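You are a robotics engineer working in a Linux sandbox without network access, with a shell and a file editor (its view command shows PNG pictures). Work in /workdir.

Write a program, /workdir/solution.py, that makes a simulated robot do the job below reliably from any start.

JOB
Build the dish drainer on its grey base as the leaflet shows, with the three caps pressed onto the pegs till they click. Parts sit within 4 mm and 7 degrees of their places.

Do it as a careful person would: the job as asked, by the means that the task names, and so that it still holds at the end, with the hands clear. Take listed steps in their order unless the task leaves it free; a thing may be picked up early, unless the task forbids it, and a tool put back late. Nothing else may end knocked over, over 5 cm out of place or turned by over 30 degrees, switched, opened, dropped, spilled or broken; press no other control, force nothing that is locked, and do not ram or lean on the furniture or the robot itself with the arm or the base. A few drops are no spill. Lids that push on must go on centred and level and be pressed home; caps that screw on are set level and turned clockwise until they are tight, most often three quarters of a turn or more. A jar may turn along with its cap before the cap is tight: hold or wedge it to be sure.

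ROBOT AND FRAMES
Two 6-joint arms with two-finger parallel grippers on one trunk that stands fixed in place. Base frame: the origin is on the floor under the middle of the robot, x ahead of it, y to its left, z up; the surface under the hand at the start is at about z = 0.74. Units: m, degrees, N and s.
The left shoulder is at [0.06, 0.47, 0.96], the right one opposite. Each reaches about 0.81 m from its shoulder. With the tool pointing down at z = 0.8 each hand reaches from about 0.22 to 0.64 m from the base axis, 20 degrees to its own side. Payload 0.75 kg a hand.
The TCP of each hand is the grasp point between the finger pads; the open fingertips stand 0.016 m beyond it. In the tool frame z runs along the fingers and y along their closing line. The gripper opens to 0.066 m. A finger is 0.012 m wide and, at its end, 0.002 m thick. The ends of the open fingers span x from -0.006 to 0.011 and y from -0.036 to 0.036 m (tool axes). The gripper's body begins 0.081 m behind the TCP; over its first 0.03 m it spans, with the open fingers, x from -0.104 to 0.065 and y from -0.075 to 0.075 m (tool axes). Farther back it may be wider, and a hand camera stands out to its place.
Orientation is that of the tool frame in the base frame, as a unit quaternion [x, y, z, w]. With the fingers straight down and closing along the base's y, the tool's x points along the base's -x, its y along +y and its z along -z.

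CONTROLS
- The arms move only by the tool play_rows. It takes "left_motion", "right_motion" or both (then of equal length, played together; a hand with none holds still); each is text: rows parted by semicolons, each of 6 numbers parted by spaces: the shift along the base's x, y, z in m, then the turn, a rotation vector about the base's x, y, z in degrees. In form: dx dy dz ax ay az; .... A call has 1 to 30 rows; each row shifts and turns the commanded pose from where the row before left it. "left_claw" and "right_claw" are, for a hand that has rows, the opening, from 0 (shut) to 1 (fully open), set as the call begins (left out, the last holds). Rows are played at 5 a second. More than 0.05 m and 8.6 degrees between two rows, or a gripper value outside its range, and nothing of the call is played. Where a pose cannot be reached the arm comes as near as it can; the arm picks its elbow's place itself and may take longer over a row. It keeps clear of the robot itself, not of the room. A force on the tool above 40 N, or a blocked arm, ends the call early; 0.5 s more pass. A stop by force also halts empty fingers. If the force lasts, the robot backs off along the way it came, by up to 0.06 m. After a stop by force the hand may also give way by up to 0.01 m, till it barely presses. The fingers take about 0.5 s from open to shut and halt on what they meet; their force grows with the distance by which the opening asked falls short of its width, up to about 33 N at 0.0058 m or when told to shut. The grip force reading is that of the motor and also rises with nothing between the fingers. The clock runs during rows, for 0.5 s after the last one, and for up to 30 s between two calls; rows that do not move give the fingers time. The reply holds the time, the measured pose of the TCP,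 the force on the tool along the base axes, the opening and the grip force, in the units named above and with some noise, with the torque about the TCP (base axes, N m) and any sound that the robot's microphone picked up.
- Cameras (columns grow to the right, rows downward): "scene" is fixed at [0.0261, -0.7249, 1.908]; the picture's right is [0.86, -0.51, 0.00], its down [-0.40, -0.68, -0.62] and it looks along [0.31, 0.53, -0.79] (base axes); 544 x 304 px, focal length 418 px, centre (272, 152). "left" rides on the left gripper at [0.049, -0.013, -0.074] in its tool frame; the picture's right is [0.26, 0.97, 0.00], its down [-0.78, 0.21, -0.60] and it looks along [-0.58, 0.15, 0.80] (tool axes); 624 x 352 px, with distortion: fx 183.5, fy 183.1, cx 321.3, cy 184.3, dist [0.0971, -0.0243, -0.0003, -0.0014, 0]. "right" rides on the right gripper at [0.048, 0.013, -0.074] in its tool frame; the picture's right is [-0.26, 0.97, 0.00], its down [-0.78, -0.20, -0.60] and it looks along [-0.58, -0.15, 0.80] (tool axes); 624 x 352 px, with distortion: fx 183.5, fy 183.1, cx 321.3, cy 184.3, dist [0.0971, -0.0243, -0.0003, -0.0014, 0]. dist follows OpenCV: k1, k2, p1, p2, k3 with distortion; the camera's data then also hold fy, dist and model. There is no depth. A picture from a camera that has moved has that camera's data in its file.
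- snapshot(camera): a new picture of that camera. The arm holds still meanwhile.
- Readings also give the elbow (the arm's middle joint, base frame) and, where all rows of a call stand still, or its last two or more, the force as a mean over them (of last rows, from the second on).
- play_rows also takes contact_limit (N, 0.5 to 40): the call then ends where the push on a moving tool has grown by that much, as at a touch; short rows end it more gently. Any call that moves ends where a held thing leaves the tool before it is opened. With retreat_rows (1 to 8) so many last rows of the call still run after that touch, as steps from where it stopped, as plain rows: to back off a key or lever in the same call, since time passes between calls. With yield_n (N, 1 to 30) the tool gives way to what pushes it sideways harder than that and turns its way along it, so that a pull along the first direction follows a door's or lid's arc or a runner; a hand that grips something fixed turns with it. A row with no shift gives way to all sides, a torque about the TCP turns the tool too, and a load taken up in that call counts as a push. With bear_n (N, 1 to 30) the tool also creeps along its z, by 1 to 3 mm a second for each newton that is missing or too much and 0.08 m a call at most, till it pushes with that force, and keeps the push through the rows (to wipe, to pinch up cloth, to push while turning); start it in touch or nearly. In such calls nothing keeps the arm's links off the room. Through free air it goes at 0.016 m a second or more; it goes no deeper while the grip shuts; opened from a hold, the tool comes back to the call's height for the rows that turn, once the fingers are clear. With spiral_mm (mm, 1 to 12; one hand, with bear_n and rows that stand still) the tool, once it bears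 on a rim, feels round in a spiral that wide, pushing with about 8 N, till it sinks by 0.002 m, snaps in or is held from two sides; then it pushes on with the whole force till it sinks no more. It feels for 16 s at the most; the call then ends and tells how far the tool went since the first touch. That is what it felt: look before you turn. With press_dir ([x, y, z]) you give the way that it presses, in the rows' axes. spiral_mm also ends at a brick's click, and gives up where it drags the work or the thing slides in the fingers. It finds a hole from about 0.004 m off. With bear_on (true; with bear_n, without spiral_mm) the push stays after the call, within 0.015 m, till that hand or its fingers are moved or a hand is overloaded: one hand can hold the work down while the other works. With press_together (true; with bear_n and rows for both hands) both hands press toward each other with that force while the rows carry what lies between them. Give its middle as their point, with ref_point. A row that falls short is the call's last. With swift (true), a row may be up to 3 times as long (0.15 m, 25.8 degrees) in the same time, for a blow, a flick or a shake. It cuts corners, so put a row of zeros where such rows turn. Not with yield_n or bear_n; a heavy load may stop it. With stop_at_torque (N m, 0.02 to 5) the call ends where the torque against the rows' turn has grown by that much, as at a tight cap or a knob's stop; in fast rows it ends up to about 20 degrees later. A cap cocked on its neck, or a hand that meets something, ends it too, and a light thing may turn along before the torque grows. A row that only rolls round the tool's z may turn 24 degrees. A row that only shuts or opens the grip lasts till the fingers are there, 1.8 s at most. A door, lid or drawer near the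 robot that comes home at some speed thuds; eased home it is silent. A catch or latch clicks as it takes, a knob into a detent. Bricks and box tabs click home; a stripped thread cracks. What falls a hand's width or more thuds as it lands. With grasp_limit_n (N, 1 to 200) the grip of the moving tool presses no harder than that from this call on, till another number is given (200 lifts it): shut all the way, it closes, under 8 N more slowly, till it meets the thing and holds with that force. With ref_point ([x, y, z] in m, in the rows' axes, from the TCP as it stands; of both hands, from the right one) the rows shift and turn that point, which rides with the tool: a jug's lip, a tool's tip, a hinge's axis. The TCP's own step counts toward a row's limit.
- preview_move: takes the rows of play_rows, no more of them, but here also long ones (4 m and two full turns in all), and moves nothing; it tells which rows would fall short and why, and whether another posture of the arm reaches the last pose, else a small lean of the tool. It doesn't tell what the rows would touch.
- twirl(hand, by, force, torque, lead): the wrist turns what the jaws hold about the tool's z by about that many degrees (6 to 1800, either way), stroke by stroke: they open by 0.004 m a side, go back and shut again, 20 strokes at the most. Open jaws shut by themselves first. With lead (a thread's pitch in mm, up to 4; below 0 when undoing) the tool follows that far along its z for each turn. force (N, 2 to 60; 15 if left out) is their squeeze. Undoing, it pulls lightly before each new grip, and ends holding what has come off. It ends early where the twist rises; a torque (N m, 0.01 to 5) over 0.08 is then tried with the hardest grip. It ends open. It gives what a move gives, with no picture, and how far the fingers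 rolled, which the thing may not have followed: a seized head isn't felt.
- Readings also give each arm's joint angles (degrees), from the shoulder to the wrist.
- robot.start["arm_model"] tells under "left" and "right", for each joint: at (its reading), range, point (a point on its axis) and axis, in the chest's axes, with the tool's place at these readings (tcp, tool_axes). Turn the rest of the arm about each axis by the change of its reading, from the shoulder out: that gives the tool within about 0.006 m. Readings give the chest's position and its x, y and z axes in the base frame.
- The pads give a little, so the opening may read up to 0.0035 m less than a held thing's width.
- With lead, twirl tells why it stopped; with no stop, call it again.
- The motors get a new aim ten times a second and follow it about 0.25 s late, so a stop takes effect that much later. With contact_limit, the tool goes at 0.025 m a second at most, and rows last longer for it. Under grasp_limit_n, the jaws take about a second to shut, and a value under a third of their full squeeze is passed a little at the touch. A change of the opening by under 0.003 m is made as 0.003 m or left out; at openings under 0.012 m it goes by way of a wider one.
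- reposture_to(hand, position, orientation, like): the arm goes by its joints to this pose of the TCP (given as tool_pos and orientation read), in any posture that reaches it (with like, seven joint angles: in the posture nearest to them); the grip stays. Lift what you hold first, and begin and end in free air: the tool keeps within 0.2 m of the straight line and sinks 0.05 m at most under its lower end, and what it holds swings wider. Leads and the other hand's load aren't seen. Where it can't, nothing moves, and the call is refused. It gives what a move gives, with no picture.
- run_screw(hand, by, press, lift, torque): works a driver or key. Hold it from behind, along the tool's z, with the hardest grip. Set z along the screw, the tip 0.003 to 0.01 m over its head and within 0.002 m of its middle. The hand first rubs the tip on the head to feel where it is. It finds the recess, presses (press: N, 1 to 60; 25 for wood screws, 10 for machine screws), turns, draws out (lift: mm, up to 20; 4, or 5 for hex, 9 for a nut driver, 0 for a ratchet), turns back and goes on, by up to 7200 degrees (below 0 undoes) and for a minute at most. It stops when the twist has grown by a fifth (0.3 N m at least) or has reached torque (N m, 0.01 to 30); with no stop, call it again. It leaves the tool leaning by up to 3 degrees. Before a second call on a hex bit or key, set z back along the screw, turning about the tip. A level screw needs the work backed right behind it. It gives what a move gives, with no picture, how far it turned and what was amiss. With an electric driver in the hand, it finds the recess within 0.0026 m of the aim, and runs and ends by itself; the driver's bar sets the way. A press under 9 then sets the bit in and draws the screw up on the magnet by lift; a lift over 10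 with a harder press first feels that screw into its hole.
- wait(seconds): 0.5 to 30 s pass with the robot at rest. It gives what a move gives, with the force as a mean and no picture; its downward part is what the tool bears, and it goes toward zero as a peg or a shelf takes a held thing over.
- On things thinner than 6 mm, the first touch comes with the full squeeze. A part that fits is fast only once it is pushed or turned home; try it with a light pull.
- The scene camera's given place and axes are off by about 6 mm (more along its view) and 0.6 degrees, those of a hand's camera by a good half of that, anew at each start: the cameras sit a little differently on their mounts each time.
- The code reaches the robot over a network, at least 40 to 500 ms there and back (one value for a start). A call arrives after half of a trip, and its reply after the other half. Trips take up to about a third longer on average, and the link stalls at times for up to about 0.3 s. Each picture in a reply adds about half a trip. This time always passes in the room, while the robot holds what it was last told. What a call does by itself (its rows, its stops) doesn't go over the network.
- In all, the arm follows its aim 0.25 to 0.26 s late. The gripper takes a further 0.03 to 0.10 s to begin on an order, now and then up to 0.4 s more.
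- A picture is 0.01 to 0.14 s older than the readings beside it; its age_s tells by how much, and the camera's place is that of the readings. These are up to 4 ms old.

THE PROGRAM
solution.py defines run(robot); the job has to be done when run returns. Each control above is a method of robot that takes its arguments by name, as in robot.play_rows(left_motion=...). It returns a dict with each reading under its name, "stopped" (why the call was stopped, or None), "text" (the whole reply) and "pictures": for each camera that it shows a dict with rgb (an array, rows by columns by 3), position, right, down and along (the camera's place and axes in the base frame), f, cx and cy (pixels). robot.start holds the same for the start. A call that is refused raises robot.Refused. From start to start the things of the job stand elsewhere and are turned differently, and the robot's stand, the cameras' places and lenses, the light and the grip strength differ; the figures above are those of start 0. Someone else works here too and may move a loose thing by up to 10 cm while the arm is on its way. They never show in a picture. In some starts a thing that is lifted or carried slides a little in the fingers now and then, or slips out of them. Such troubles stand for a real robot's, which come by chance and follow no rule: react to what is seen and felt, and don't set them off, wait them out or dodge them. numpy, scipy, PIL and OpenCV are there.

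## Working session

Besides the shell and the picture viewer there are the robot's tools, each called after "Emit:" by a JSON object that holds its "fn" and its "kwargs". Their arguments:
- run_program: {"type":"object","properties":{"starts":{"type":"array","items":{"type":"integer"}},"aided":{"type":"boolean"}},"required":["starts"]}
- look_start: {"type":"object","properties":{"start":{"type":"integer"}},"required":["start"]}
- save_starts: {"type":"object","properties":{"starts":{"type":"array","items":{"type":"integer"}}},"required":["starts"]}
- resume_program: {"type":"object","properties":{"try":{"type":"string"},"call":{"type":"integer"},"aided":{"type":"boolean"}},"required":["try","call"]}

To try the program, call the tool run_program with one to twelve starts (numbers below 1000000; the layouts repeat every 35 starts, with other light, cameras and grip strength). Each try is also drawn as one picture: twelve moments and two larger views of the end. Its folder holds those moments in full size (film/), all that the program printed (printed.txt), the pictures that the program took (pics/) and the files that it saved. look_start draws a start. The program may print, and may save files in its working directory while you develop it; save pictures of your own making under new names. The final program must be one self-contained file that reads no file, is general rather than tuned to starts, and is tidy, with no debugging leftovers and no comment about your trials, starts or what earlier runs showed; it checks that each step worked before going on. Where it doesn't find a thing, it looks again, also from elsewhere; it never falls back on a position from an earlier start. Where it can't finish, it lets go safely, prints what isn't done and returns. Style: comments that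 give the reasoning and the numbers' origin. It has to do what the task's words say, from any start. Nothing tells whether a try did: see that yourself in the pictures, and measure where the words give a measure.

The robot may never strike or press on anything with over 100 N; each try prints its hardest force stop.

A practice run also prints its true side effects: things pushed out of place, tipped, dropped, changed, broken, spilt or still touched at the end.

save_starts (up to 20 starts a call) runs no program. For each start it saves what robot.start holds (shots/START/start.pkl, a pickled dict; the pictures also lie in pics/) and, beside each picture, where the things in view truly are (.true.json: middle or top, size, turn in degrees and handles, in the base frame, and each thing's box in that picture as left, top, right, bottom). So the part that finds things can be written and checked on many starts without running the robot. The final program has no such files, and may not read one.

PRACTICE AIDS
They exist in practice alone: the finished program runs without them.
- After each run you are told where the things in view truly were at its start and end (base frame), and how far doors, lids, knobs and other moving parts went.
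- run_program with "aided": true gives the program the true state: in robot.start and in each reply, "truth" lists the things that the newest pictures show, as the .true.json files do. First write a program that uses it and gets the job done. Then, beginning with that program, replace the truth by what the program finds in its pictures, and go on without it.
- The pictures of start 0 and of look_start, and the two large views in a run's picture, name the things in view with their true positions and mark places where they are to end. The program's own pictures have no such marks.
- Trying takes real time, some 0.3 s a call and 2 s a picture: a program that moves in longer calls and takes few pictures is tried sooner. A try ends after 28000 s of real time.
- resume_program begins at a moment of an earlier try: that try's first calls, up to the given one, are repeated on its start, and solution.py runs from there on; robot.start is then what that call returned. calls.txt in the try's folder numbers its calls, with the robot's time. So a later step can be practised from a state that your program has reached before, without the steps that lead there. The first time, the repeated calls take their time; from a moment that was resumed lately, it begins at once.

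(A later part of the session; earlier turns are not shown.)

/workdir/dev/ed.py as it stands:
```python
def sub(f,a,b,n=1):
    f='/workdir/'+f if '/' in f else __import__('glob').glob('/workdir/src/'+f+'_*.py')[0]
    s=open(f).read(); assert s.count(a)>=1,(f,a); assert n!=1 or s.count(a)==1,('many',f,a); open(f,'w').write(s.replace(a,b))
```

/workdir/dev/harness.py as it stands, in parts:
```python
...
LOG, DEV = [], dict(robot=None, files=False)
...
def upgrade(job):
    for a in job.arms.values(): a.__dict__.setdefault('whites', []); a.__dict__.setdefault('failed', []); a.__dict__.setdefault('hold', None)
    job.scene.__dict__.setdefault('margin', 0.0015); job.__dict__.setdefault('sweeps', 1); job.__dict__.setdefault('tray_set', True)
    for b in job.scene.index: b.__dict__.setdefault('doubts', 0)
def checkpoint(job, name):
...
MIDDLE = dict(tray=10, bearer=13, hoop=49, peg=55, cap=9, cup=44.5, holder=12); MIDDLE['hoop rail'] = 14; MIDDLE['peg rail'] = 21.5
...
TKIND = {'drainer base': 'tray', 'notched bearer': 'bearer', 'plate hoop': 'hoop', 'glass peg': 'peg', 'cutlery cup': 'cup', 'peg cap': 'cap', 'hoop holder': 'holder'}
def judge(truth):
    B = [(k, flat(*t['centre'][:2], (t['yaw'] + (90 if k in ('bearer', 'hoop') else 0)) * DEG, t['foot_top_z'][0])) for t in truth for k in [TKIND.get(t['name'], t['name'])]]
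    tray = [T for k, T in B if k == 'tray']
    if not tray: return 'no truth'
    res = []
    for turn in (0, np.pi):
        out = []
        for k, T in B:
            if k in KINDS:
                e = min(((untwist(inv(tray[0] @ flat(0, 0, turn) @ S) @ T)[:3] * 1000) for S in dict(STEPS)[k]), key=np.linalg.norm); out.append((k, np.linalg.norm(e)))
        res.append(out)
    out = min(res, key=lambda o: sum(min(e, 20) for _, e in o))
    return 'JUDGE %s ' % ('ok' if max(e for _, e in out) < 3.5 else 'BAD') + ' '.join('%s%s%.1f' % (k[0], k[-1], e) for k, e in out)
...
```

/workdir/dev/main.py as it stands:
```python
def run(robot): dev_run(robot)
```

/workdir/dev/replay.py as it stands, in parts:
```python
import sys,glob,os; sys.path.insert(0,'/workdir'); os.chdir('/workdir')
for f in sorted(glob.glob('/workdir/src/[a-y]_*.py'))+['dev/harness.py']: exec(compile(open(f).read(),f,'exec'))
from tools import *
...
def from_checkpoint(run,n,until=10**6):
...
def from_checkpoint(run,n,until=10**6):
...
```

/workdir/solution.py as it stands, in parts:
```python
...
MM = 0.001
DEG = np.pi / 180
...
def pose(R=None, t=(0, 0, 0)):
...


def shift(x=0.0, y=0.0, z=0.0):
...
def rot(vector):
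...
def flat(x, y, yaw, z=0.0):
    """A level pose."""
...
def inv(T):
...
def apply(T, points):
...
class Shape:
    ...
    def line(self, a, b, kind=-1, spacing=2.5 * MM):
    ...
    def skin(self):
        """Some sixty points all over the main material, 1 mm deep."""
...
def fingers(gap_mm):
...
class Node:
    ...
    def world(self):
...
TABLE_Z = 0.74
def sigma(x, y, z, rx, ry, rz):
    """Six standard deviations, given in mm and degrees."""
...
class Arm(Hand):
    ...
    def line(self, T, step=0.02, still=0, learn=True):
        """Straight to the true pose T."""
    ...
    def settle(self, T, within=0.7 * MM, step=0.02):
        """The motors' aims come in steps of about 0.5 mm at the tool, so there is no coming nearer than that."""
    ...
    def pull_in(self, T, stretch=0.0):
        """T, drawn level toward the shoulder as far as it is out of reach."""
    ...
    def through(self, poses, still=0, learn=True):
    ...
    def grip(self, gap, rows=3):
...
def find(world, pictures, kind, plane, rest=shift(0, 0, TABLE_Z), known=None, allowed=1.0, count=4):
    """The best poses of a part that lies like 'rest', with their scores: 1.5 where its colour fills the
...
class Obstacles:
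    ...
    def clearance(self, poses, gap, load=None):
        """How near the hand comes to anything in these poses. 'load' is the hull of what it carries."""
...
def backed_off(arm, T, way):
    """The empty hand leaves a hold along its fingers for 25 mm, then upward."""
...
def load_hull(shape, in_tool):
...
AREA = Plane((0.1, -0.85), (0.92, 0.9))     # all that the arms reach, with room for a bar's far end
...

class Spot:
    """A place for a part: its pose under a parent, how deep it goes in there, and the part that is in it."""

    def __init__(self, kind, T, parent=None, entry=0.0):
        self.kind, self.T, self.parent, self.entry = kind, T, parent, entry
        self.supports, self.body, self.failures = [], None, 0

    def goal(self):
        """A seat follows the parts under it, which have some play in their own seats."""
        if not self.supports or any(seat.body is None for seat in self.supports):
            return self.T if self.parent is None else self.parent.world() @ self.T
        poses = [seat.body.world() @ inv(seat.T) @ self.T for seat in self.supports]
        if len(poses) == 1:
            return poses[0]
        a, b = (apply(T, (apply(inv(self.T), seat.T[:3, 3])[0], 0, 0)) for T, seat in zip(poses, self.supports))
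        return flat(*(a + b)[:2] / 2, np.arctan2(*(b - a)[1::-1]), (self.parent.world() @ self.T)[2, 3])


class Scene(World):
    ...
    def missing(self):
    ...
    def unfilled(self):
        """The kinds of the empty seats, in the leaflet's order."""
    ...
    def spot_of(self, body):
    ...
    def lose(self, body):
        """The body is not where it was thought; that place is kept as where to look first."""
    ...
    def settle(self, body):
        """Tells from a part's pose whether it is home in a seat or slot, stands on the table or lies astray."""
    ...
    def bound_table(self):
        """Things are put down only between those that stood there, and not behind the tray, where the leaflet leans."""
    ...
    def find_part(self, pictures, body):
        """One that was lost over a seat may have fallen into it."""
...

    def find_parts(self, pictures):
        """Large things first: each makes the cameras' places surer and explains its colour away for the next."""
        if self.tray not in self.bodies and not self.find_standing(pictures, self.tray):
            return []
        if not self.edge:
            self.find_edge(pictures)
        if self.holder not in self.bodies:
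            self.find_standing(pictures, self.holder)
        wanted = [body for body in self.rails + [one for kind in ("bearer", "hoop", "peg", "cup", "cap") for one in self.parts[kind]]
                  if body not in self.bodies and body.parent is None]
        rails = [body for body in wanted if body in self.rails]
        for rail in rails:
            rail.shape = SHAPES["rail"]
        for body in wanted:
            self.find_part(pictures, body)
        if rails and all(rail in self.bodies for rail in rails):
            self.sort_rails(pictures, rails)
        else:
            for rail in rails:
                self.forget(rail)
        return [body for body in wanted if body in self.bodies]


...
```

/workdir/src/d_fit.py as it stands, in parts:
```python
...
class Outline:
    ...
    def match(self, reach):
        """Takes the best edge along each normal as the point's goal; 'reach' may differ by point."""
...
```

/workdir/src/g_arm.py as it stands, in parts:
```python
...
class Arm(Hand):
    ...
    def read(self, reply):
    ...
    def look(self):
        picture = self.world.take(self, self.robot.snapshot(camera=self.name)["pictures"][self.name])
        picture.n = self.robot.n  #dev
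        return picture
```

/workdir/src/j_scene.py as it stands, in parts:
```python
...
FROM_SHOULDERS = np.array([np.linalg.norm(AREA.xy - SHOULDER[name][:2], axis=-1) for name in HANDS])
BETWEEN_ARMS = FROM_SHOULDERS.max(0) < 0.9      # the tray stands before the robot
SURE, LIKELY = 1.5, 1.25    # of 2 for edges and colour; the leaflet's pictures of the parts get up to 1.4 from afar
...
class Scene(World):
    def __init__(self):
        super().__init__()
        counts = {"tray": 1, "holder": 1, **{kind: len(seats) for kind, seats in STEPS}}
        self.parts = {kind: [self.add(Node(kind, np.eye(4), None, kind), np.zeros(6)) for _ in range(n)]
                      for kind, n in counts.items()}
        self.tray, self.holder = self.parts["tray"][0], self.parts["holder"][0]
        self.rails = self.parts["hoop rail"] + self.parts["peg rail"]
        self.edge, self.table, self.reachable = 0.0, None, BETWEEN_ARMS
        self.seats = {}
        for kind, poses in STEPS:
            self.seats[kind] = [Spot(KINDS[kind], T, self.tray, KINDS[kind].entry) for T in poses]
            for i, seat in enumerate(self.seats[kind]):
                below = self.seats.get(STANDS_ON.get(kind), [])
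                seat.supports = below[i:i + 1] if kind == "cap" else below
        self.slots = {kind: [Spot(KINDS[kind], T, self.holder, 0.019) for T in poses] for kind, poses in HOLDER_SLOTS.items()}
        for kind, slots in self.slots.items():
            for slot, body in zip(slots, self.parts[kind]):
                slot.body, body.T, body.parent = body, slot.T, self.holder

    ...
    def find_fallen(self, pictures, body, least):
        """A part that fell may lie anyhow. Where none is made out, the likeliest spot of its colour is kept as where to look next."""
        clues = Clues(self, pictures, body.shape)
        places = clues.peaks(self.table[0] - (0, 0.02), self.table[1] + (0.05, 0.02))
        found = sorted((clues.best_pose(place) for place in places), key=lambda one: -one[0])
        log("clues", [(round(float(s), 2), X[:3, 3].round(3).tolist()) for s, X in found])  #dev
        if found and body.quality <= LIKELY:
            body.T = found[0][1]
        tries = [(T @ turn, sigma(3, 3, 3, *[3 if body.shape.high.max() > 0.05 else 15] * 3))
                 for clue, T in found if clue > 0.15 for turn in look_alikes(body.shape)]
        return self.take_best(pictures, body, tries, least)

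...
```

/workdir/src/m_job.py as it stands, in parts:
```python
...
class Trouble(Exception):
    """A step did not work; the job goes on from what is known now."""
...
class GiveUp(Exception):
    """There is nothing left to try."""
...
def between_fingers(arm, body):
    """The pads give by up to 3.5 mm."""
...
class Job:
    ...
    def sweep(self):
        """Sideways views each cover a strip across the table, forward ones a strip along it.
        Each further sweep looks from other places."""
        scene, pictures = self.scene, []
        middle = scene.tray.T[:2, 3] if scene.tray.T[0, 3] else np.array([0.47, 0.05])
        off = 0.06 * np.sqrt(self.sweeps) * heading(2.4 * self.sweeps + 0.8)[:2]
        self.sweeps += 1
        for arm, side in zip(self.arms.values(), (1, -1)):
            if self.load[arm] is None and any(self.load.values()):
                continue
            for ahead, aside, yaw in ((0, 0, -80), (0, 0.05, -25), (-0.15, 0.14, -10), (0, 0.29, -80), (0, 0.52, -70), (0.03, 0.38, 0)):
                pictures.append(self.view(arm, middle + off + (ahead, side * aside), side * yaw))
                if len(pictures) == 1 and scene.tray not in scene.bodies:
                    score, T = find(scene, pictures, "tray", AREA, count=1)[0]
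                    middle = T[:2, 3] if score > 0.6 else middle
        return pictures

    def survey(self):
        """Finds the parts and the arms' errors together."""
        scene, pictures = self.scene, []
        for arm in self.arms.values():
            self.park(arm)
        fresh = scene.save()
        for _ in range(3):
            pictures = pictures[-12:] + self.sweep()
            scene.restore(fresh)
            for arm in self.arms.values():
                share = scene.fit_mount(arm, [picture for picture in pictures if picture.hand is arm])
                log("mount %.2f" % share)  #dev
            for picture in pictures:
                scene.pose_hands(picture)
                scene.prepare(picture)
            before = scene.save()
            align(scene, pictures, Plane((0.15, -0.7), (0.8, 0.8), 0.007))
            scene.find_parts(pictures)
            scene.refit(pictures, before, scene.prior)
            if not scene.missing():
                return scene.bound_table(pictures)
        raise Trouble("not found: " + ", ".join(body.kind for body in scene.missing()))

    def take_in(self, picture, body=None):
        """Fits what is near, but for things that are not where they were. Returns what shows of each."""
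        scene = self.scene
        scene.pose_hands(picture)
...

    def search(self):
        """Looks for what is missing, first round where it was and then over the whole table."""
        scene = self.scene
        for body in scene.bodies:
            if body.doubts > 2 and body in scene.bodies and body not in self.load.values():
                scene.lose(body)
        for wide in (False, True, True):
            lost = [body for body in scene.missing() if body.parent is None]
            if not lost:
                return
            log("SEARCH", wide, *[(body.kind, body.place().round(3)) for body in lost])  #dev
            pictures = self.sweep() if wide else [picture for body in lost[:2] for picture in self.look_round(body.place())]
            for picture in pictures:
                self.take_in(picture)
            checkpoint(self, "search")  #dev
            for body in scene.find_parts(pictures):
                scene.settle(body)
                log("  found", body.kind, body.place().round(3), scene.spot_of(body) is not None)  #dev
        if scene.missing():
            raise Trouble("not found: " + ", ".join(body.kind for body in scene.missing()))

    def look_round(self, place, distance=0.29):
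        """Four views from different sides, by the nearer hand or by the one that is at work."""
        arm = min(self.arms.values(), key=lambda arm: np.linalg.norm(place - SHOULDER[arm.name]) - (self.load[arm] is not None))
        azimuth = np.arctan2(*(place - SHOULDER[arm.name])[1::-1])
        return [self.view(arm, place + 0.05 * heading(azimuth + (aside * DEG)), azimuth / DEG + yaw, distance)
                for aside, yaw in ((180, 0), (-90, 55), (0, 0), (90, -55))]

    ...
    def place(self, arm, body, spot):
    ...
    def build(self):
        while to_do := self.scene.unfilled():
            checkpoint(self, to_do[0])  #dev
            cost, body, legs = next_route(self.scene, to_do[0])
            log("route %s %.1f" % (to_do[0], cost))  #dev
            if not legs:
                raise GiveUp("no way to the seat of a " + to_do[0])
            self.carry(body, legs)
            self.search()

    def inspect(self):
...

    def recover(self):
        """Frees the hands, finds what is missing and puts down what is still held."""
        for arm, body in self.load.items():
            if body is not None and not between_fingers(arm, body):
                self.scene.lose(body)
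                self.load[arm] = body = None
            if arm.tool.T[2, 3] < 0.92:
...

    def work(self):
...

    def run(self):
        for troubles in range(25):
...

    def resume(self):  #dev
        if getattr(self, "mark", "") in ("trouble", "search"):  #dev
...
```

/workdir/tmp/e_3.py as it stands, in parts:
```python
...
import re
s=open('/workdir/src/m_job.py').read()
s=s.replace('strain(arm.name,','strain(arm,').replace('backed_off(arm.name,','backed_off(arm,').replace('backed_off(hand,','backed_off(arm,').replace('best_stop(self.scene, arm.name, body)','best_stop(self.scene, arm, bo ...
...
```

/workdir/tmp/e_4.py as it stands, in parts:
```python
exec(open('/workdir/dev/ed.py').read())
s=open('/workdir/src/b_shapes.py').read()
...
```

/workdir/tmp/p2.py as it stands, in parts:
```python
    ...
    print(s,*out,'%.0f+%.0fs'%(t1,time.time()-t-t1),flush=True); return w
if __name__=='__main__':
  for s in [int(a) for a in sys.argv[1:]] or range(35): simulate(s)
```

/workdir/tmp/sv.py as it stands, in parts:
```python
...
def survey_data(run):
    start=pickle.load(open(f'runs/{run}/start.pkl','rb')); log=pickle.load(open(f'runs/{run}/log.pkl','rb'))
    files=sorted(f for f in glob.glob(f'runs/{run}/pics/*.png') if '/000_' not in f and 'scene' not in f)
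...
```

```bash
cd /workdir && cat src/d_fit.py
```

```text
# ----------------------------------------------------------------------------
# Fitting models to pictures
# ----------------------------------------------------------------------------
class Node:
    """A pose under a parent node (None: the base frame), with the shape of a part or none."""

    def __init__(self, name, T, parent=None, kind=None):
        self.name, self.T, self.parent, self.kind = name, T, parent, kind
        self.doubts = 0
        self.shape = SHAPES.get(kind)

    def world(self):
        return self.T if self.parent is None else self.parent.world() @ self.T

    def chain(self):
        return [self] + ([] if self.parent is None else self.parent.chain())

    def place(self):
        return self.world()[:3, 3]

    def moved(self, value, change):
        return value @ twist(change)


class Angles(Node):
    """Six numbers in the place of a pose."""

    def moved(self, value, change):
        return value + change


def cast(bodies, eye, rays, shrink=0.0):
    """Depth, material and number of the body that each ray (base frame) meets first."""
    depth, material, which = np.full(len(rays), np.inf), np.zeros(len(rays), int), np.full(len(rays), -1)
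    for i, body in enumerate(bodies):
        T = body.world()
        d, m = body.shape.cast((eye - T[:3, 3]) @ T[:3, :3], rays @ T[:3, :3], shrink)
        first = d < depth
        depth[first], material[first], which[first] = d[first], m[first], i
    return depth, material, which


class Outline:
    """The edge points of some bodies that a camera should see, and the materials on both their sides."""

    def __init__(self, picture, camera, bodies, blockers, spacing=3.0):
        self.picture, self.camera, self.bodies = picture, camera, list(bodies)
        C = camera.world()
        eye, rows = C[:3, 3], []
        for i, body in enumerate(self.bodies):
            T = inv(C) @ body.world()
            P, D, kind, step, group = body.shape.contour(inv(T)[:3, 3])
            uv, inside = picture.project(apply(T, P))
            tangent = (picture.project(apply(T, P + D * 1e-4))[0] - uv) * 1e4
            length = np.linalg.norm(tangent, axis=1) * step
            stride = np.clip(spacing / (length + 1e-6), 1, 12).astype(int)
            keep = inside & (np.arange(len(P)) % np.where(kind == HOLE, np.minimum(stride, 2), stride) == 0) & (length > 0.15)
            rows.append((P[keep], D[keep], kind[keep], group[keep], np.full(keep.sum(), i), uv[keep],
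                         unit(tangent[keep]), apply(body.world(), P[keep]), D[keep] @ body.world()[:3, :3].T,
                         np.minimum(length * stride / spacing, 2)[keep]))
        P, D, kind, group, owner, uv, tangent, X, along, share = (np.concatenate(c) for c in zip(*rows))
        keep = picture.free[tuple(np.rint(uv[:, ::-1]).astype(int).T)]
        keep[keep] = cast(blockers, eye, X[keep] - eye, shrink=0.3 * MM)[0] > 1
        k = np.flatnonzero(keep)
        normal = np.c_[-tangent[k, 1], tangent[k, 0]]
        own = (X[k] - eye) @ C[:3, 2]
        across = WIRE_R * unit(np.cross(X[k] - eye, along[k]))
        half = np.abs(((picture.project(apply(inv(C), X[k] + across))[0] - uv[k]) * normal).sum(1)) * (kind[k] == WIRE)
        offsets = np.array([-2.5, -0.4, 0.4, 2.5])[:, None] + np.array([-1, -1, 1, 1])[:, None] * 1.15 * half
        rays = picture.rays((uv[k] + offsets[..., None] * normal).reshape(-1, 2)) @ C[:3, :3].T
        depth, material, which = (a.reshape(4, -1) for a in cast(blockers, eye, rays))
        itself = which == np.array([blockers.index(body) for body in self.bodies])[owner[k]]
        # An edge right beside another one would be confused with it, and steel vanishes before the wood it mirrors.
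        clean = (material[0] == material[1]) & (material[2] == material[3])
        clean &= ((depth > own - 0.012) | itself & (material[0] != material[3])).all(0) | (kind[k] == RIDGE)
        steel = (material == STEEL).any(0) | (kind[k] == WIRE)
        clean &= ~(steel & np.isin(material, (PINE, WALNUT)).any(0)) & ~((kind[k] == WIRE) & (material == STEEL).any(0))
        k = k[clean]
        self.P, self.D, self.kind, self.group, self.owner, self.share = (a[k] for a in (P, D, kind, group, owner, share))
        self.sides, self.range, self.half = material[[0, 3]][:, clean], own[clean], half[clean]
        # The points of one edge share its error of some 0.15 px, against 0.4 px of their own,
        # so a long edge counts for no more than seven points.
        _, edge = np.unique(self.owner * 1000 + self.group, return_inverse=True)
        self.weight = self.share / (1 + np.bincount(edge, self.share)[edge] / 7)

    def locate(self):
        """Pixels and normals at the present poses."""
        C = inv(self.camera.world())
        self.X, self.Xc, Dc = np.zeros((3, len(self.P), 3))
        for i, body in enumerate(self.bodies):
            m = self.owner == i
            T = body.world()
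            self.X[m], Dc[m] = apply(T, self.P[m]), self.D[m] @ (C @ T)[:3, :3].T
        self.Xc = apply(C, self.X)
        self.uv, self.inside = self.picture.project(self.Xc)
        tangent = unit(self.picture.project(self.Xc + Dc * 1e-4)[0] - self.uv)
        self.normal = np.c_[-tangent[:, 1], tangent[:, 0]]

    def jacobian(self, index):
        """How far each point moves along its normal (px) with a twist of each node in 'index'."""
        slope = np.stack([((self.picture.project(self.Xc + e * 1e-5)[0] - self.uv) * self.normal).sum(1) * 1e5
                          for e in np.eye(3)], 1) @ self.camera.world()[:3, :3].T
        J = np.zeros((len(self.P), 6 * len(index)))
        everything = np.ones(len(J), bool)
        terms = [(node, everything, -1) for node in self.camera.chain()]
        terms += [(node, self.owner == i, 1) for i, body in enumerate(self.bodies) for node in body.chain()]
        for node, m, sign in terms:
            if node in index and m.any():
                T = node.world()
                g, lever = slope[m] @ T[:3, :3], (self.X[m] - T[:3, 3]) @ T[:3, :3]
                J[m, 6 * index[node]:6 * index[node] + 6] += sign * np.c_[g, np.cross(lever, g)]
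        return J

    def evidence(self, reach):
        """Along each normal, in half pixels out to 'reach': the offsets, the strength of an edge of the
        expected sort there, and the plain strength, whose peak gives the exact place."""
        picture, pad = self.picture, 6 + int(2 * self.half.max())
        s = np.arange(-2 * int(np.ceil(reach)) - pad, 2 * int(np.ceil(reach)) + pad + 1) / 2
        tangent = np.c_[self.normal[:, 1], -self.normal[:, 0]] * np.where(self.kind == HOLE, 0.3, 1.0)[:, None]

        def sample(image, rows, along=0.0):
            xy = (self.uv[rows, None] + s[:, None] * self.normal[rows, None] + along * tangent[rows, None]).astype(np.float32)
            return cv2.remap(image, xy[..., 0], xy[..., 1], cv2.INTER_LINEAR, borderMode=cv2.BORDER_REPLICATE)

        rows = np.arange(len(self.P))
        colour = sum(sample(picture.smooth, rows, a) for a in (-1.0, 0.0, 1.0)) / 3
        step = np.roll(colour, -1, 1) - np.roll(colour, 1, 1)
        plain = np.sqrt((step ** 2).mean(2))
        rise = step.mean(2)
        hole, ridge = self.kind == HOLE, self.kind == RIDGE
        # Seen from above a ring runs so that its normal points outward, where the wood is lighter.
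        plain[hole] = np.maximum(rise[hole], 0)
        if ridge.any():
            grey = colour[ridge].mean(2)
            for w in np.unique(width := np.clip(np.rint(2 * picture.focal[0] * 2.6 * MM / self.range[ridge]), 3, 10).astype(int)):
                g = ndimage.gaussian_filter1d(grey[width == w], w / 4, axis=1)
                plain[np.flatnonzero(ridge)[width == w]] = np.maximum(g - (np.roll(g, w, 1) + np.roll(g, -w, 1)) / 2, 0)
        wire, width = self.kind == WIRE, np.maximum(np.rint(2 * self.half), 2).astype(int)
        for w in np.unique(width[wire]):
            m = wire & (width == w)
            g = plain[m] / (plain[m] + 8)
            pair = [sum(np.roll(g, k * d, 1) for k in (-1, 1)) / 2 for d in (w, w + 5)]
            strength = np.clip(pair[0] - 0.6 * pair[1], 0, 0.95)
            plain[m] = 8 * strength / (1 - strength)
        gate = np.ones_like(plain)
        for side, sign in ((0, 1), (1, -1)):
            for material, like in picture.like.items():
                m = np.flatnonzero((self.sides[side] == material) & ~wire)
                if len(m):
                    profile = sample(like, m)
                    here, there = np.roll(profile, 4 * sign, 1), np.roll(profile, -5 * sign, 1)
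                    alone = (self.sides[1 - side, m] != material)[:, None]
                    if material == GREY:    # shadows on the table are as grey as the tray, but lighter
                        darker = soft(sign * (rise[m] + step[m, :, 0] - step[m, :, 2]), -1, 1)
                        gate[m] *= np.where(alone & (self.sides[1 - side, m] == TABLE)[:, None], darker * (0.3 + 0.7 * here), 1)
                    else:
                        gate[m] *= np.where(hole[m, None], 1, np.where(alone, here * (1 - 0.9 * there), here ** 0.5))
        xy = self.uv[:, None] + s[:, None] * self.normal[:, None]
        valid = (xy > 1).all(2) & (xy < (picture.width - 2, picture.height - 2)).all(2) & self.inside[:, None]
        valid &= sample(picture.free.astype(np.float32), rows) > 0.5
        # Strength levels off at a clear edge (some 8 grey levels a pixel), so that none outvotes the rest.
        score = valid * gate * plain / (plain + 8)
        return s[pad:-pad], score[:, pad:-pad], plain[:, pad - 1:-pad + 1]

    def match(self, reach):
        """Takes the best edge along each normal as the point's goal; 'reach' may differ by point."""
        reach = np.broadcast_to(reach, len(self.P))
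        s, score, plain = self.evidence(reach.max())
        peak = (plain[:, 1:-1] >= plain[:, :-2]) & (plain[:, 1:-1] > plain[:, 2:])
        score = score * peak * (np.abs(s) <= reach[:, None])
        best = np.argmax(score * np.exp(-0.7 * (s / reach[:, None]) ** 2), 1)
        rows = np.arange(len(best))
        a, b, c = (plain[rows, best + i] for i in range(3))
        self.offset = s[best] + 0.25 * (a - c) / np.minimum(a - 2 * b + c, -1e-6) * peak[rows, best]
        self.goal = self.uv + self.offset[:, None] * self.normal
        self.strength = score[rows, best]

    def creases(self):
        """Edges with one material on both sides: faint, and easily confused with the grain."""
        return (self.sides[0] == self.sides[1]) & (self.kind < 0)

    def residual(self):
        return ((self.goal - self.uv) * self.normal).sum(1)
```

```bash
cd /workdir/tmp; export OMP_NUM_THREADS=1; cat > d1.py <<'E'
from sv import *
import re
def cases():
    for run in sorted(os.path.basename(r) for r in glob.glob('runs/033_*')):
        L=open(f'runs/{run}/log.txt').read().splitlines(); log=pickle.load(open(f'runs/{run}/log.pkl','rb'))
        for i,l in enumerate(L):
            m=re.match(r'(\d+) DROP (\w+) \S+ (\[.*\])',l)
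            if m:
                end=next((x for x in L[i:] if 'DROPEND' in x or 'TROUBLE' in x),None); f=next((x for x in L[i:] if 'FOUND' in x),'')
                if end and 'DROPEND' in end: yield run,int(m[1]),int(end.split()[0]),m[2],np.array(m[3][1:-1].split(),float),f,log
def truth_of(log,n0,n1,kind):
    def T(a,b):
        out={}
        for n,name,kw,r in log:
            if a<=n<=b and name=='snapshot':
                for t in r.get('truth',[]):
                    if TKIND.get(t['name'],t['name'])==kind: out[tuple(np.round(t['centre'],3))]=t
        return out
    before,after=T(0,n0),T(n0+1,n1)
    return [t for k,t in after.items() if all(np.linalg.norm(np.subtract(k,j))>.004 for j in before)]
if __name__=='__main__':
  for run,n0,n1,kind,p,f,log in cases():
    ts=truth_of(log,n0,n1,kind); t=ts[-1] if ts else None
    print(run[9:],n0,kind,'from z%.2f'%p[2], t and ('d %.3f z %.3f-%.3f tilt %.0f'%(np.linalg.norm(t['centre'][:2]-p[:2]),*t['foot_top_z'],t['tilt'])), [x[0] for x in eval(f.split('FOUND')[1])])
E
python3 d1.py | sort -k3,3 -s
```

```text
47 405 cap from z0.90 None [0.89, 0.06]
47 472 cap from z0.90 None [0.71, 0.38, 0.16]
49 553 cap from z0.91 d 0.008 z 0.785-0.803 tilt 0 [0.97, 0.12, 0.1]
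49 626 cap from z0.90 None [0.81, 0.48, -0.11]
50 549 cap from z0.90 d 0.009 z 0.785-0.803 tilt 0 [0.92, 0.01]
50 629 cap from z0.91 None [0.98, -0.03]
51 503 cap from z0.88 d 0.070 z 0.764-0.782 tilt 0 [0.76, 0.1, 0.08]
51 570 cap from z0.89 None [0.75, 0.38, 0.22]
52 539 cap from z0.90 d 0.026 z 0.745-0.765 tilt 90 [0.91, 0.41, 0.16]
52 615 cap from z0.90 d 0.059 z 0.740-0.759 tilt 180 [0.75, 0.2, 0.0]
54 594 cap from z0.85 None [0.89]
54 669 cap from z0.89 None [0.75, 0.28, 0.21]
55 468 cap from z0.89 d 0.071 z 0.745-0.765 tilt 90 [0.67, 0.09, -0.13]
55 564 cap from z0.90 None [1.0, 0.39, 0.38]
71 630 cap from z0.90 d 0.068 z 0.764-0.782 tilt 0 [0.84, 0.1]
71 699 cap from z0.91 None [1.0, 1.0, 1.0]
78 483 cap from z0.90 d 0.064 z 0.759-0.786 tilt 23 [0.75, 0.51, 0.13]
78 557 cap from z0.91 None [0.59, 0.51, 0.08]
81 482 cap from z0.91 d 0.035 z 0.760-0.779 tilt 0 [0.79, 0.12, 0.02]
81 552 cap from z0.86 None [0.63, -0.0]
47 505 cup from z0.83 d 0.007 z 0.784-0.876 tilt 2 [0.91, 0.91, -0.25]
49 655 cup from z0.83 d 0.109 z 0.739-0.796 tilt 89 [0.62, 0.61, 0.6]
50 672 cup from z0.89 d 0.284 z 0.728-0.798 tilt 89 [1.0, 1.0, 1.0]
51 605 cup from z0.83 d 0.097 z 0.728-0.807 tilt 89 [0.69, 0.63, -0.08]
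52 649 cup from z0.83 d 0.131 z 0.740-0.829 tilt 0 [0.48, 0.47, 0.46]
54 705 cup from z0.91 d 0.005 z 0.785-0.874 tilt 0 [0.98, 0.97, 0.96]
55 603 cup from z0.88 d 0.055 z 0.759-0.861 tilt 49 [0.73, 0.73, 0.72]
71 748 cup from z0.92 d 0.165 z 0.737-0.798 tilt 89 [0.86, 0.86, 0.85]
78 587 cup from z0.83 d 0.149 z 0.730-0.805 tilt 89 [0.43, -0.11, -0.12]
81 586 cup from z0.82 d 0.083 z 0.733-0.802 tilt 89 [0.72, 0.69, 0.63]
47 334 hoop from z0.89 d 0.046 z 0.742-0.800 tilt 62 [0.86]
47 436 hoop from z0.91 d 0.007 z 0.768-0.866 tilt 0 [0.62, 0.54]
49 477 hoop from z0.89 d 0.009 z 0.767-0.867 tilt 4 [0.75, 0.07, 0.05]
49 592 hoop from z0.89 d 0.120 z 0.760-0.777 tilt 88 [0.5, 0.1, 0.09]
50 488 hoop from z0.89 d 0.048 z 0.737-0.848 tilt 33 [0.67, 0.15, -0.12]
50 593 hoop from z0.80 d 0.081 z 0.760-0.777 tilt 88 [0.75, 0.09, 0.05]
51 420 hoop from z0.83 d 0.046 z 0.781-0.794 tilt 90 [0.75]
51 534 hoop from z0.89 d 0.109 z 0.735-0.789 tilt 77 [0.36, 0.3, 0.24]
52 461 hoop from z0.90 d 0.068 z 0.760-0.777 tilt 88 [0.43, 0.22, 0.02]
52 578 hoop from z0.89 d 0.085 z 0.760-0.787 tilt 90 [0.61, 0.61, 0.24]
54 519 hoop from z0.89 d 0.107 z 0.742-0.800 tilt 62 [0.46, 0.25]
54 634 hoop from z0.91 d 0.176 z 0.743-0.814 tilt 114 [0.28]
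55 401 hoop from z0.83 d 0.056 z 0.777-0.811 tilt 94 [0.72, 0.11]
55 514 hoop from z0.83 d 0.079 z 0.741-0.806 tilt 90 [0.7, 0.38, 0.34]
71 522 hoop from z0.89 d 0.111 z 0.742-0.801 tilt 62 [0.65]
71 665 hoop from z0.91 d 0.118 z 0.760-0.777 tilt 88 [0.55, 0.01]
78 397 hoop from z0.89 d 0.041 z 0.744-0.840 tilt 22 [0.91, 0.05]
78 521 hoop from z0.90 d 0.109 z 0.760-0.777 tilt 88 [0.5, 0.25, 0.22]
81 395 hoop from z0.90 d 0.014 z 0.781-0.794 tilt 90 [0.94, -0.06]
81 517 hoop from z0.90 d 0.093 z 0.760-0.777 tilt 88 [0.53, 0.25, 0.17]
47 367 peg from z0.91 d 0.128 z 0.739-0.755 tilt 90 [0.84, 0.84, 0.47]
47 540 peg from z0.91 d 0.059 z 0.805-0.915 tilt 0 [0.74, 0.53, 0.5]
49 518 peg from z0.81 d 0.062 z 0.738-0.756 tilt 90 [0.94, 0.5, 0.41]
49 692 peg from z0.89 d 0.172 z 0.739-0.755 tilt 90 [0.69, 0.56, 0.52]
50 520 peg from z0.92 d 0.049 z 0.740-0.850 tilt 0 [0.69, 0.5, 0.25]
50 708 peg from z0.92 d 0.090 z 0.743-0.787 tilt 77 [0.66, 0.06, 0.06]
51 460 peg from z0.88 d 0.174 z 0.738-0.756 tilt 90 [0.84, 0.7, 0.33]
51 643 peg from z0.89 d 0.093 z 0.736-0.781 tilt 106 [0.63, 0.63, 0.34]
52 499 peg from z0.81 d 0.067 z 0.757-0.782 tilt 86 [0.72, 0.7, 0.43]
54 560 peg from z0.90 d 0.088 z 0.738-0.756 tilt 90 [0.75, 0.75, 0.75]
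54 744 peg from z0.91 d 0.083 z 0.744-0.826 tilt 51 [0.69, 0.45, 0.44]
55 434 peg from z0.83 d 0.081 z 0.768-0.816 tilt 107 [0.62, 0.58, 0.58]
55 639 peg from z0.86 d 0.056 z 0.743-0.826 tilt 52 [0.55, 0.49, 0.48]
71 784 peg from z0.91 d 0.063 z 0.761-0.780 tilt 90 [0.89, 0.27, 0.24]
78 444 peg from z0.81 d 0.021 z 0.746-0.856 tilt 0 [0.64, 0.51, 0.49]
78 624 peg from z0.88 d 0.030 z 0.759-0.870 tilt 4 [0.51, 0.5, 0.41]
81 442 peg from z0.81 d 0.077 z 0.743-0.763 tilt 90 [0.76, 0.75, 0.41]
81 624 peg from z0.81 d 0.045 z 0.737-0.757 tilt 90 [0.92, 0.46, 0.46]
```

```bash
cd /workdir && python3 - <<'E'
exec(open('/workdir/dev/ed.py').read())
sub('j','''        self.edge, self.table, self.reachable''','''        self.edge, self.table, self.reachable''')
sub('j','''    def find_parts(self, pictures):''','''    def find_parts(self, pictures, least=LIKELY):''')
sub('j','''            self.find_part(pictures, body)
''','''            self.find_part(pictures, body, least)
''')
sub('j','''        if found and body.quality <= LIKELY:
            body.T = found[0][1]
        tries = [(T @ turn, sigma(3, 3, 3, *[3 if body.shape.high.max() > 0.05 else 15] * 3))
                 for clue, T in found if clue > 0.15 for turn in look_alikes(body.shape)]
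''','''        if found and body.quality <= LIKELY:
            body.T = found[0][1]
        tries = [(X, sigma(2, 2, 2, *[10 if body.kind == "cap" else 3] * 3)) for clue, T in found if clue > max(0.15, 0.7 * found[0][0])
                 for X in T @ look_alikes(body) if apply(X, body.shape.bulk[:, :3])[:, 2].min() > TABLE_Z - 0.006]
''')
sub('j','''class Spot:''','''def look_alikes(body):
    """The turns of a part that leave its colour about where it is. A hoop's colour is that of its sleeve alone."""
    middle = shift(*body.shape.skin().mean(0) * (0, 0, 1))
    steps = 36 if body.kind == "hoop" else 4 if body.shape.boxes else 2
    ends = (0, np.pi) if body.kind == "peg rail" else (0,)
    return np.array([middle @ pose(rot([2 * np.pi * i / steps, 0, 0])) @ flat(0, 0, end) @ inv(middle) for i in range(steps) for end in ends])


class Spot:''')
sub('d','self.doubts = 0','self.doubts, self.quality = 0, 0.0')
sub('m','''                    score, T = find(scene, pictures, "tray", AREA, count=1)[0]''','''                    score, T = find(scene, pictures, "tray", AREA, allowed=BETWEEN_ARMS, count=1)[0]''')
sub('m','''            if not scene.missing():
                return scene.bound_table(pictures)
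''','''            if not scene.missing():
                scene.bound_table(pictures)
                for cap in scene.parts["cap"]:
                    if cap.quality < SURE:
                        scene.lose(cap)
                return
''')
s=open('src/m_job.py').read()
a=s.index('    def search(self):'); b=s.index('    def look_round(')
s=s[:a]+'''    def search(self):
        """Looks for what is missing: from close by where it was or seems to be, else over the whole table."""
        scene, visited, sweeps = self.scene, [], self.sweeps
        for body in scene.bodies:
            if body.doubts > 2 and body in scene.bodies and body not in self.load.values():
                scene.lose(body)
        while lost := [body for body in scene.missing() if body.parent is None]:
            places = [body.place() for body in lost if all(np.linalg.norm((body.place() - place)[:2]) > 0.04 for place in visited)]
            close = bool(places) and len(visited) < 3 * (1 + self.sweeps - sweeps)
            if not close and self.sweeps > sweeps + 2:
                raise GiveUp("not found: " + ", ".join(body.kind for body in lost))
            log("SEARCH", "close" if close else "wide", *[(body.kind, body.place().round(3)) for body in lost])  #dev
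            visited += places[:close]
            pictures = self.look_round(places[0]) if close else self.sweep()
            for picture in pictures:
                self.take_in(picture)
            checkpoint(self, "search")  #dev
            for body in scene.find_parts(pictures, LIKELY if close else SURE):
                scene.settle(body)
                log("  found", body.kind, body.place().round(3), scene.spot_of(body) is not None, "up %.2f" % body.world()[2, 2])  #dev

'''+s[b:]
a=s.index('    def run(self):'); b=s.index('    def resume(self):')
s=s[:a]+'''    def persist(self):
        """Goes on from each trouble with what is known then."""
        for troubles in range(30):
            try:
                if troubles:
                    self.recover()
                return self.work()
            except (Trouble, Stopped) as trouble:
                print("Trouble:", trouble)
                log("TROUBLE", trouble)  #dev
                for arm in self.arms.values():
                    if arm.hold is not None and isinstance(trouble, (Failed, Stopped)):
                        arm.failed.append(arm.hold)
                    arm.hold = None
                checkpoint(self, "trouble")  #dev
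        raise GiveUp("too many troubles")

    def let_go(self, arm):
        """Lowers what is still held onto whatever is under it, and opens the fingers."""
        body = self.load[arm]
        if body is not None and between_fingers(arm, body):
            obstacles, hull, T = self.scene.obstacles(body), load_hull(body.shape, body.T), arm.tool.T
            while obstacles.clearance([T], arm.gap, hull) > 0.005:
                T = shift(0, 0, -0.002) @ T
            with contextlib.suppress(Stopped):
                arm.line(T, 0.01, learn=False)
        self.load[arm] = None
        self.withdraw(arm)

    def run(self):
        try:
            self.persist()
            print("The drainer is built.")
        except GiveUp as reason:
            log("GIVEUP", reason)  #dev
            print("Giving up: %s. Not in place: %s." % (reason, ", ".join(self.scene.unfilled()) or "nothing that is known"))
        for step in (self.let_go, self.park):
            for arm in self.arms.values():
                with contextlib.suppress(Stopped):
                    step(arm)

'''+s[b:]
a=s.index('    def recover(self):'); b=s.index('        self.search()\n        for arm, body in self.load.items():')
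s=s[:a]+'''    def withdraw(self, arm):
        """Takes a hand that is down among the parts 4 cm back; an empty one opens first."""
        A, empty = arm.tool.T, self.load[arm] is None
        if A[2, 3] < 0.92:
            if empty and arm.claw == 0:
                arm.grip(arm.gap + 0.008)
            arm.through([backed_off(arm, A, way) if empty else arm.pull_in(shift(0, 0, way) @ A) for way in (0.006, 0.014, 0.025, 0.04)])

    def recover(self):
        """Frees the hands, finds what is missing and puts down what is still held."""
        for arm, body in self.load.items():
            if body is not None and not between_fingers(arm, body):
                self.scene.lose(body)
                self.load[arm] = None
            self.withdraw(arm)
'''+s[b:]
s=s.replace('''        raise Trouble("not found: " + ", ".join(body.kind for body in scene.missing()))

    def take_in''','''        raise GiveUp("not found: " + ", ".join(body.kind for body in scene.missing()))

    def take_in''')
open('src/m_job.py','w').write(s)
sub('dev/harness.py',"    for b in job.scene.index: b.__dict__.setdefault('doubts', 0)","""    for b in job.scene.index: b.__dict__.setdefault('doubts', 0); b.__dict__.setdefault('quality', 2.0)
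    job.scene.__dict__.setdefault('reachable', (AREA.xy[..., 0] > job.scene.edge) & (FROM_SHOULDERS.min(0) < 0.8))""")
open('dev/final.py','w').write('''import glob,re
src=''.join(open(f).read() for f in sorted(glob.glob('/workdir/src/[a-y]_*.py'))+['/workdir/src/z_run.py'])
src='\\n'.join(l for l in src.split('\\n') if not l.rstrip().endswith('#dev'))
src=re.sub(r'\\n{4,}','\\n\\n\\n',src)
open('/workdir/solution.py','w').write(src); compile(src,'solution.py','exec'); print(len(src.splitlines()),'lines')
''')
open('src/z_run.py','w').write('''

def run(robot):
    Job(robot).run()
''')
E
cat dev/build.py; python3 dev/final.py && python3 -m pyflakes solution.py 2>&1 | head
cat > tmp/d2.py <<'E'
from d1 import *
from p3 import *
import replay
def one(run,n0,n1,kind,log):
    job=from_checkpoint(run,n0,n1); upgrade(job); w=job.scene
    body=[b for b in w.missing() if b.kind==kind][0]; LOG.clear(); t=time.time()
    P=job.look_round(body.place())
    for p in P: job.take_in(p)
    ok=w.find_parts(P); ts=truth_of(log,n0,n1,kind); tr=ts[-1] if ts else None
    X=body.world(); c=apply(X,(0,0,MIDDLE[kind]*MM))
    print(run[9:],n0,kind,'found' if ok else 'NO','q%.2f'%body.quality,'tilt %.0f'%(np.arccos(np.clip(X[2,2],-1,1))/DEG),c.round(3), tr and ('err %s tilt %.0f'%(((c-tr['centre'])*1000).round(0),tr['tilt'])), 'tries',sum('confirm' in l for l in LOG),'%.0fs'%(time.time()-t),flush=True)
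    return job,body,P
if __name__=='__main__':
  for run,n0,n1,kind,p,f,log in cases():
    if len(sys.argv)>1 and kind not in sys.argv[1:]: continue
    try: one(run,n0,n1,kind,log)
    except BaseException as e: print(run,n0,kind,'ERR',repr(e),traceback.format_exc()[-300:],flush=True)
E
python3 dev/build.py dev/harness.py dev/main.py; cd tmp; export OMP_NUM_THREADS=1; timeout 200 python3 d2.py | head -12
```

```text
import sys,glob,pickle
sys.path.insert(0,'/workdir')
src=''.join(open(f).read() for f in sorted(glob.glob('/workdir/src/[a-y]_*.py')))
for f in sys.argv[1:]: src+=open(f).read()
open('/workdir/solution.py','w').write(src)
compile(src,'solution.py','exec'); print(len(src.splitlines()),'lines')
2577 lines
python3.13: No module named pyflakes
2708 lines
47 334 hoop found q1.34 tilt 78 [ 0.356 -0.038  0.787] err [-26.  75.  16.] tilt 62 tries 28 17s
47 367 peg found q1.82 tilt 91 [ 0.55  -0.164  0.747] err [-8.  2. -0.] tilt 90 tries 2 4s
47 405 cap found q1.92 tilt 0 [ 0.408 -0.444  0.749] None tries 1 3s
47 436 hoop found q1.85 tilt 1 [ 0.325 -0.063  0.818] err [-8.  1.  1.] tilt 0 tries 1 2s
47 472 cap found q1.97 tilt 0 [ 0.374 -0.266  0.749] None tries 1 4s
47 505 cup found q1.67 tilt 0 [ 0.441 -0.168  0.832] err [-7.  1.  2.] tilt 2 tries 1 4s
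47 540 peg NO q1.25 tilt 154 [ 0.434 -0.073  0.783] err [-13.  87. -77.] tilt 0 tries 1 5s
49 477 hoop found q1.85 tilt 0 [0.402 0.106 0.818] err [-5.  5.  1.] tilt 4 tries 1 3s
49 518 peg found q1.57 tilt 0 [ 0.441 -0.106  0.803] err [-64.   4.  56.] tilt 90 tries 2 5s
49 553 cap found q1.55 tilt 165 [ 0.47  -0.027  0.792] err [-1.  7. -2.] tilt 0 tries 5 7s
49 592 hoop found q1.31 tilt 89 [ 0.548 -0.216  0.776] err [47.  5.  7.] tilt 88 tries 21 12s
49 626 cap found q1.71 tilt 178 [ 0.427 -0.211  0.771] None tries 2 5sTraceback (most recent call last):
  File "/workdir/tmp/d2.py", line 16, in <module>
    try: one(run,n0,n1,kind,log)
         ~~~^^^^^^^^^^^^^^^^^^^^
  File "/workdir/tmp/d2.py", line 11, in one
    print(run[9:],n0,kind,'found' if ok else 'NO','q%.2f'%body.quality,'tilt %.0f'%(np.arccos(np.clip(X[2,2],-1,1))/DEG),c.round(3), tr and ('err %s tilt %.0f'%(((c-tr['centre'])*1000).round(0),tr['tilt'])), 'tries',sum('confirm' in l for l in LOG),'%.0fs'%(time.time()-t),flush=True)
    ~~~~~^^^^^^^^^^^^^^^^^^^^^^^^^^^^^^^^^^^^^^^^^^^^^^^^^^^^^^^^^^^^^^^^^^^^^^^^^^^^^^^^^^^^^^^^^^^^^^^^^^^^^^^^^^^^^^^^^^^^^^^^^^^^^^^^^^^^^^^^^^^^^^^^^^^^^^^^^^^^^^^^^^^^^^^^^^^^^^^^^^^^^^^^^^^^^^^^^^^^^^^^^^^^^^^^^^^^^^^^^^^^^^^^^^^^^^^^^^^^^^^^^^^^^^^^^^^^^^^^^^^^^^^^^^^^^^^^^^^
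BrokenPipeError: [Errno 32] Broken pipe

During handling of the above exception, another exception occurred:

Traceback (most recent call last):
  File "/workdir/tmp/d2.py", line 17, in <module>
    except BaseException as e: print(run,n0,kind,'ERR',repr(e),traceback.format_exc()[-300:],flush=True)
                               ~~~~~^^^^^^^^^^^^^^^^^^^^^^^^^^^^^^^^^^^^^^^^^^^^^^^^^^^^^^^^^^^^^^^^^^^^
BrokenPipeError: [Errno 32] Broken pipe
Exception ignored on flushing sys.stdout:
BrokenPipeError: [Errno 32] Broken pipe
```

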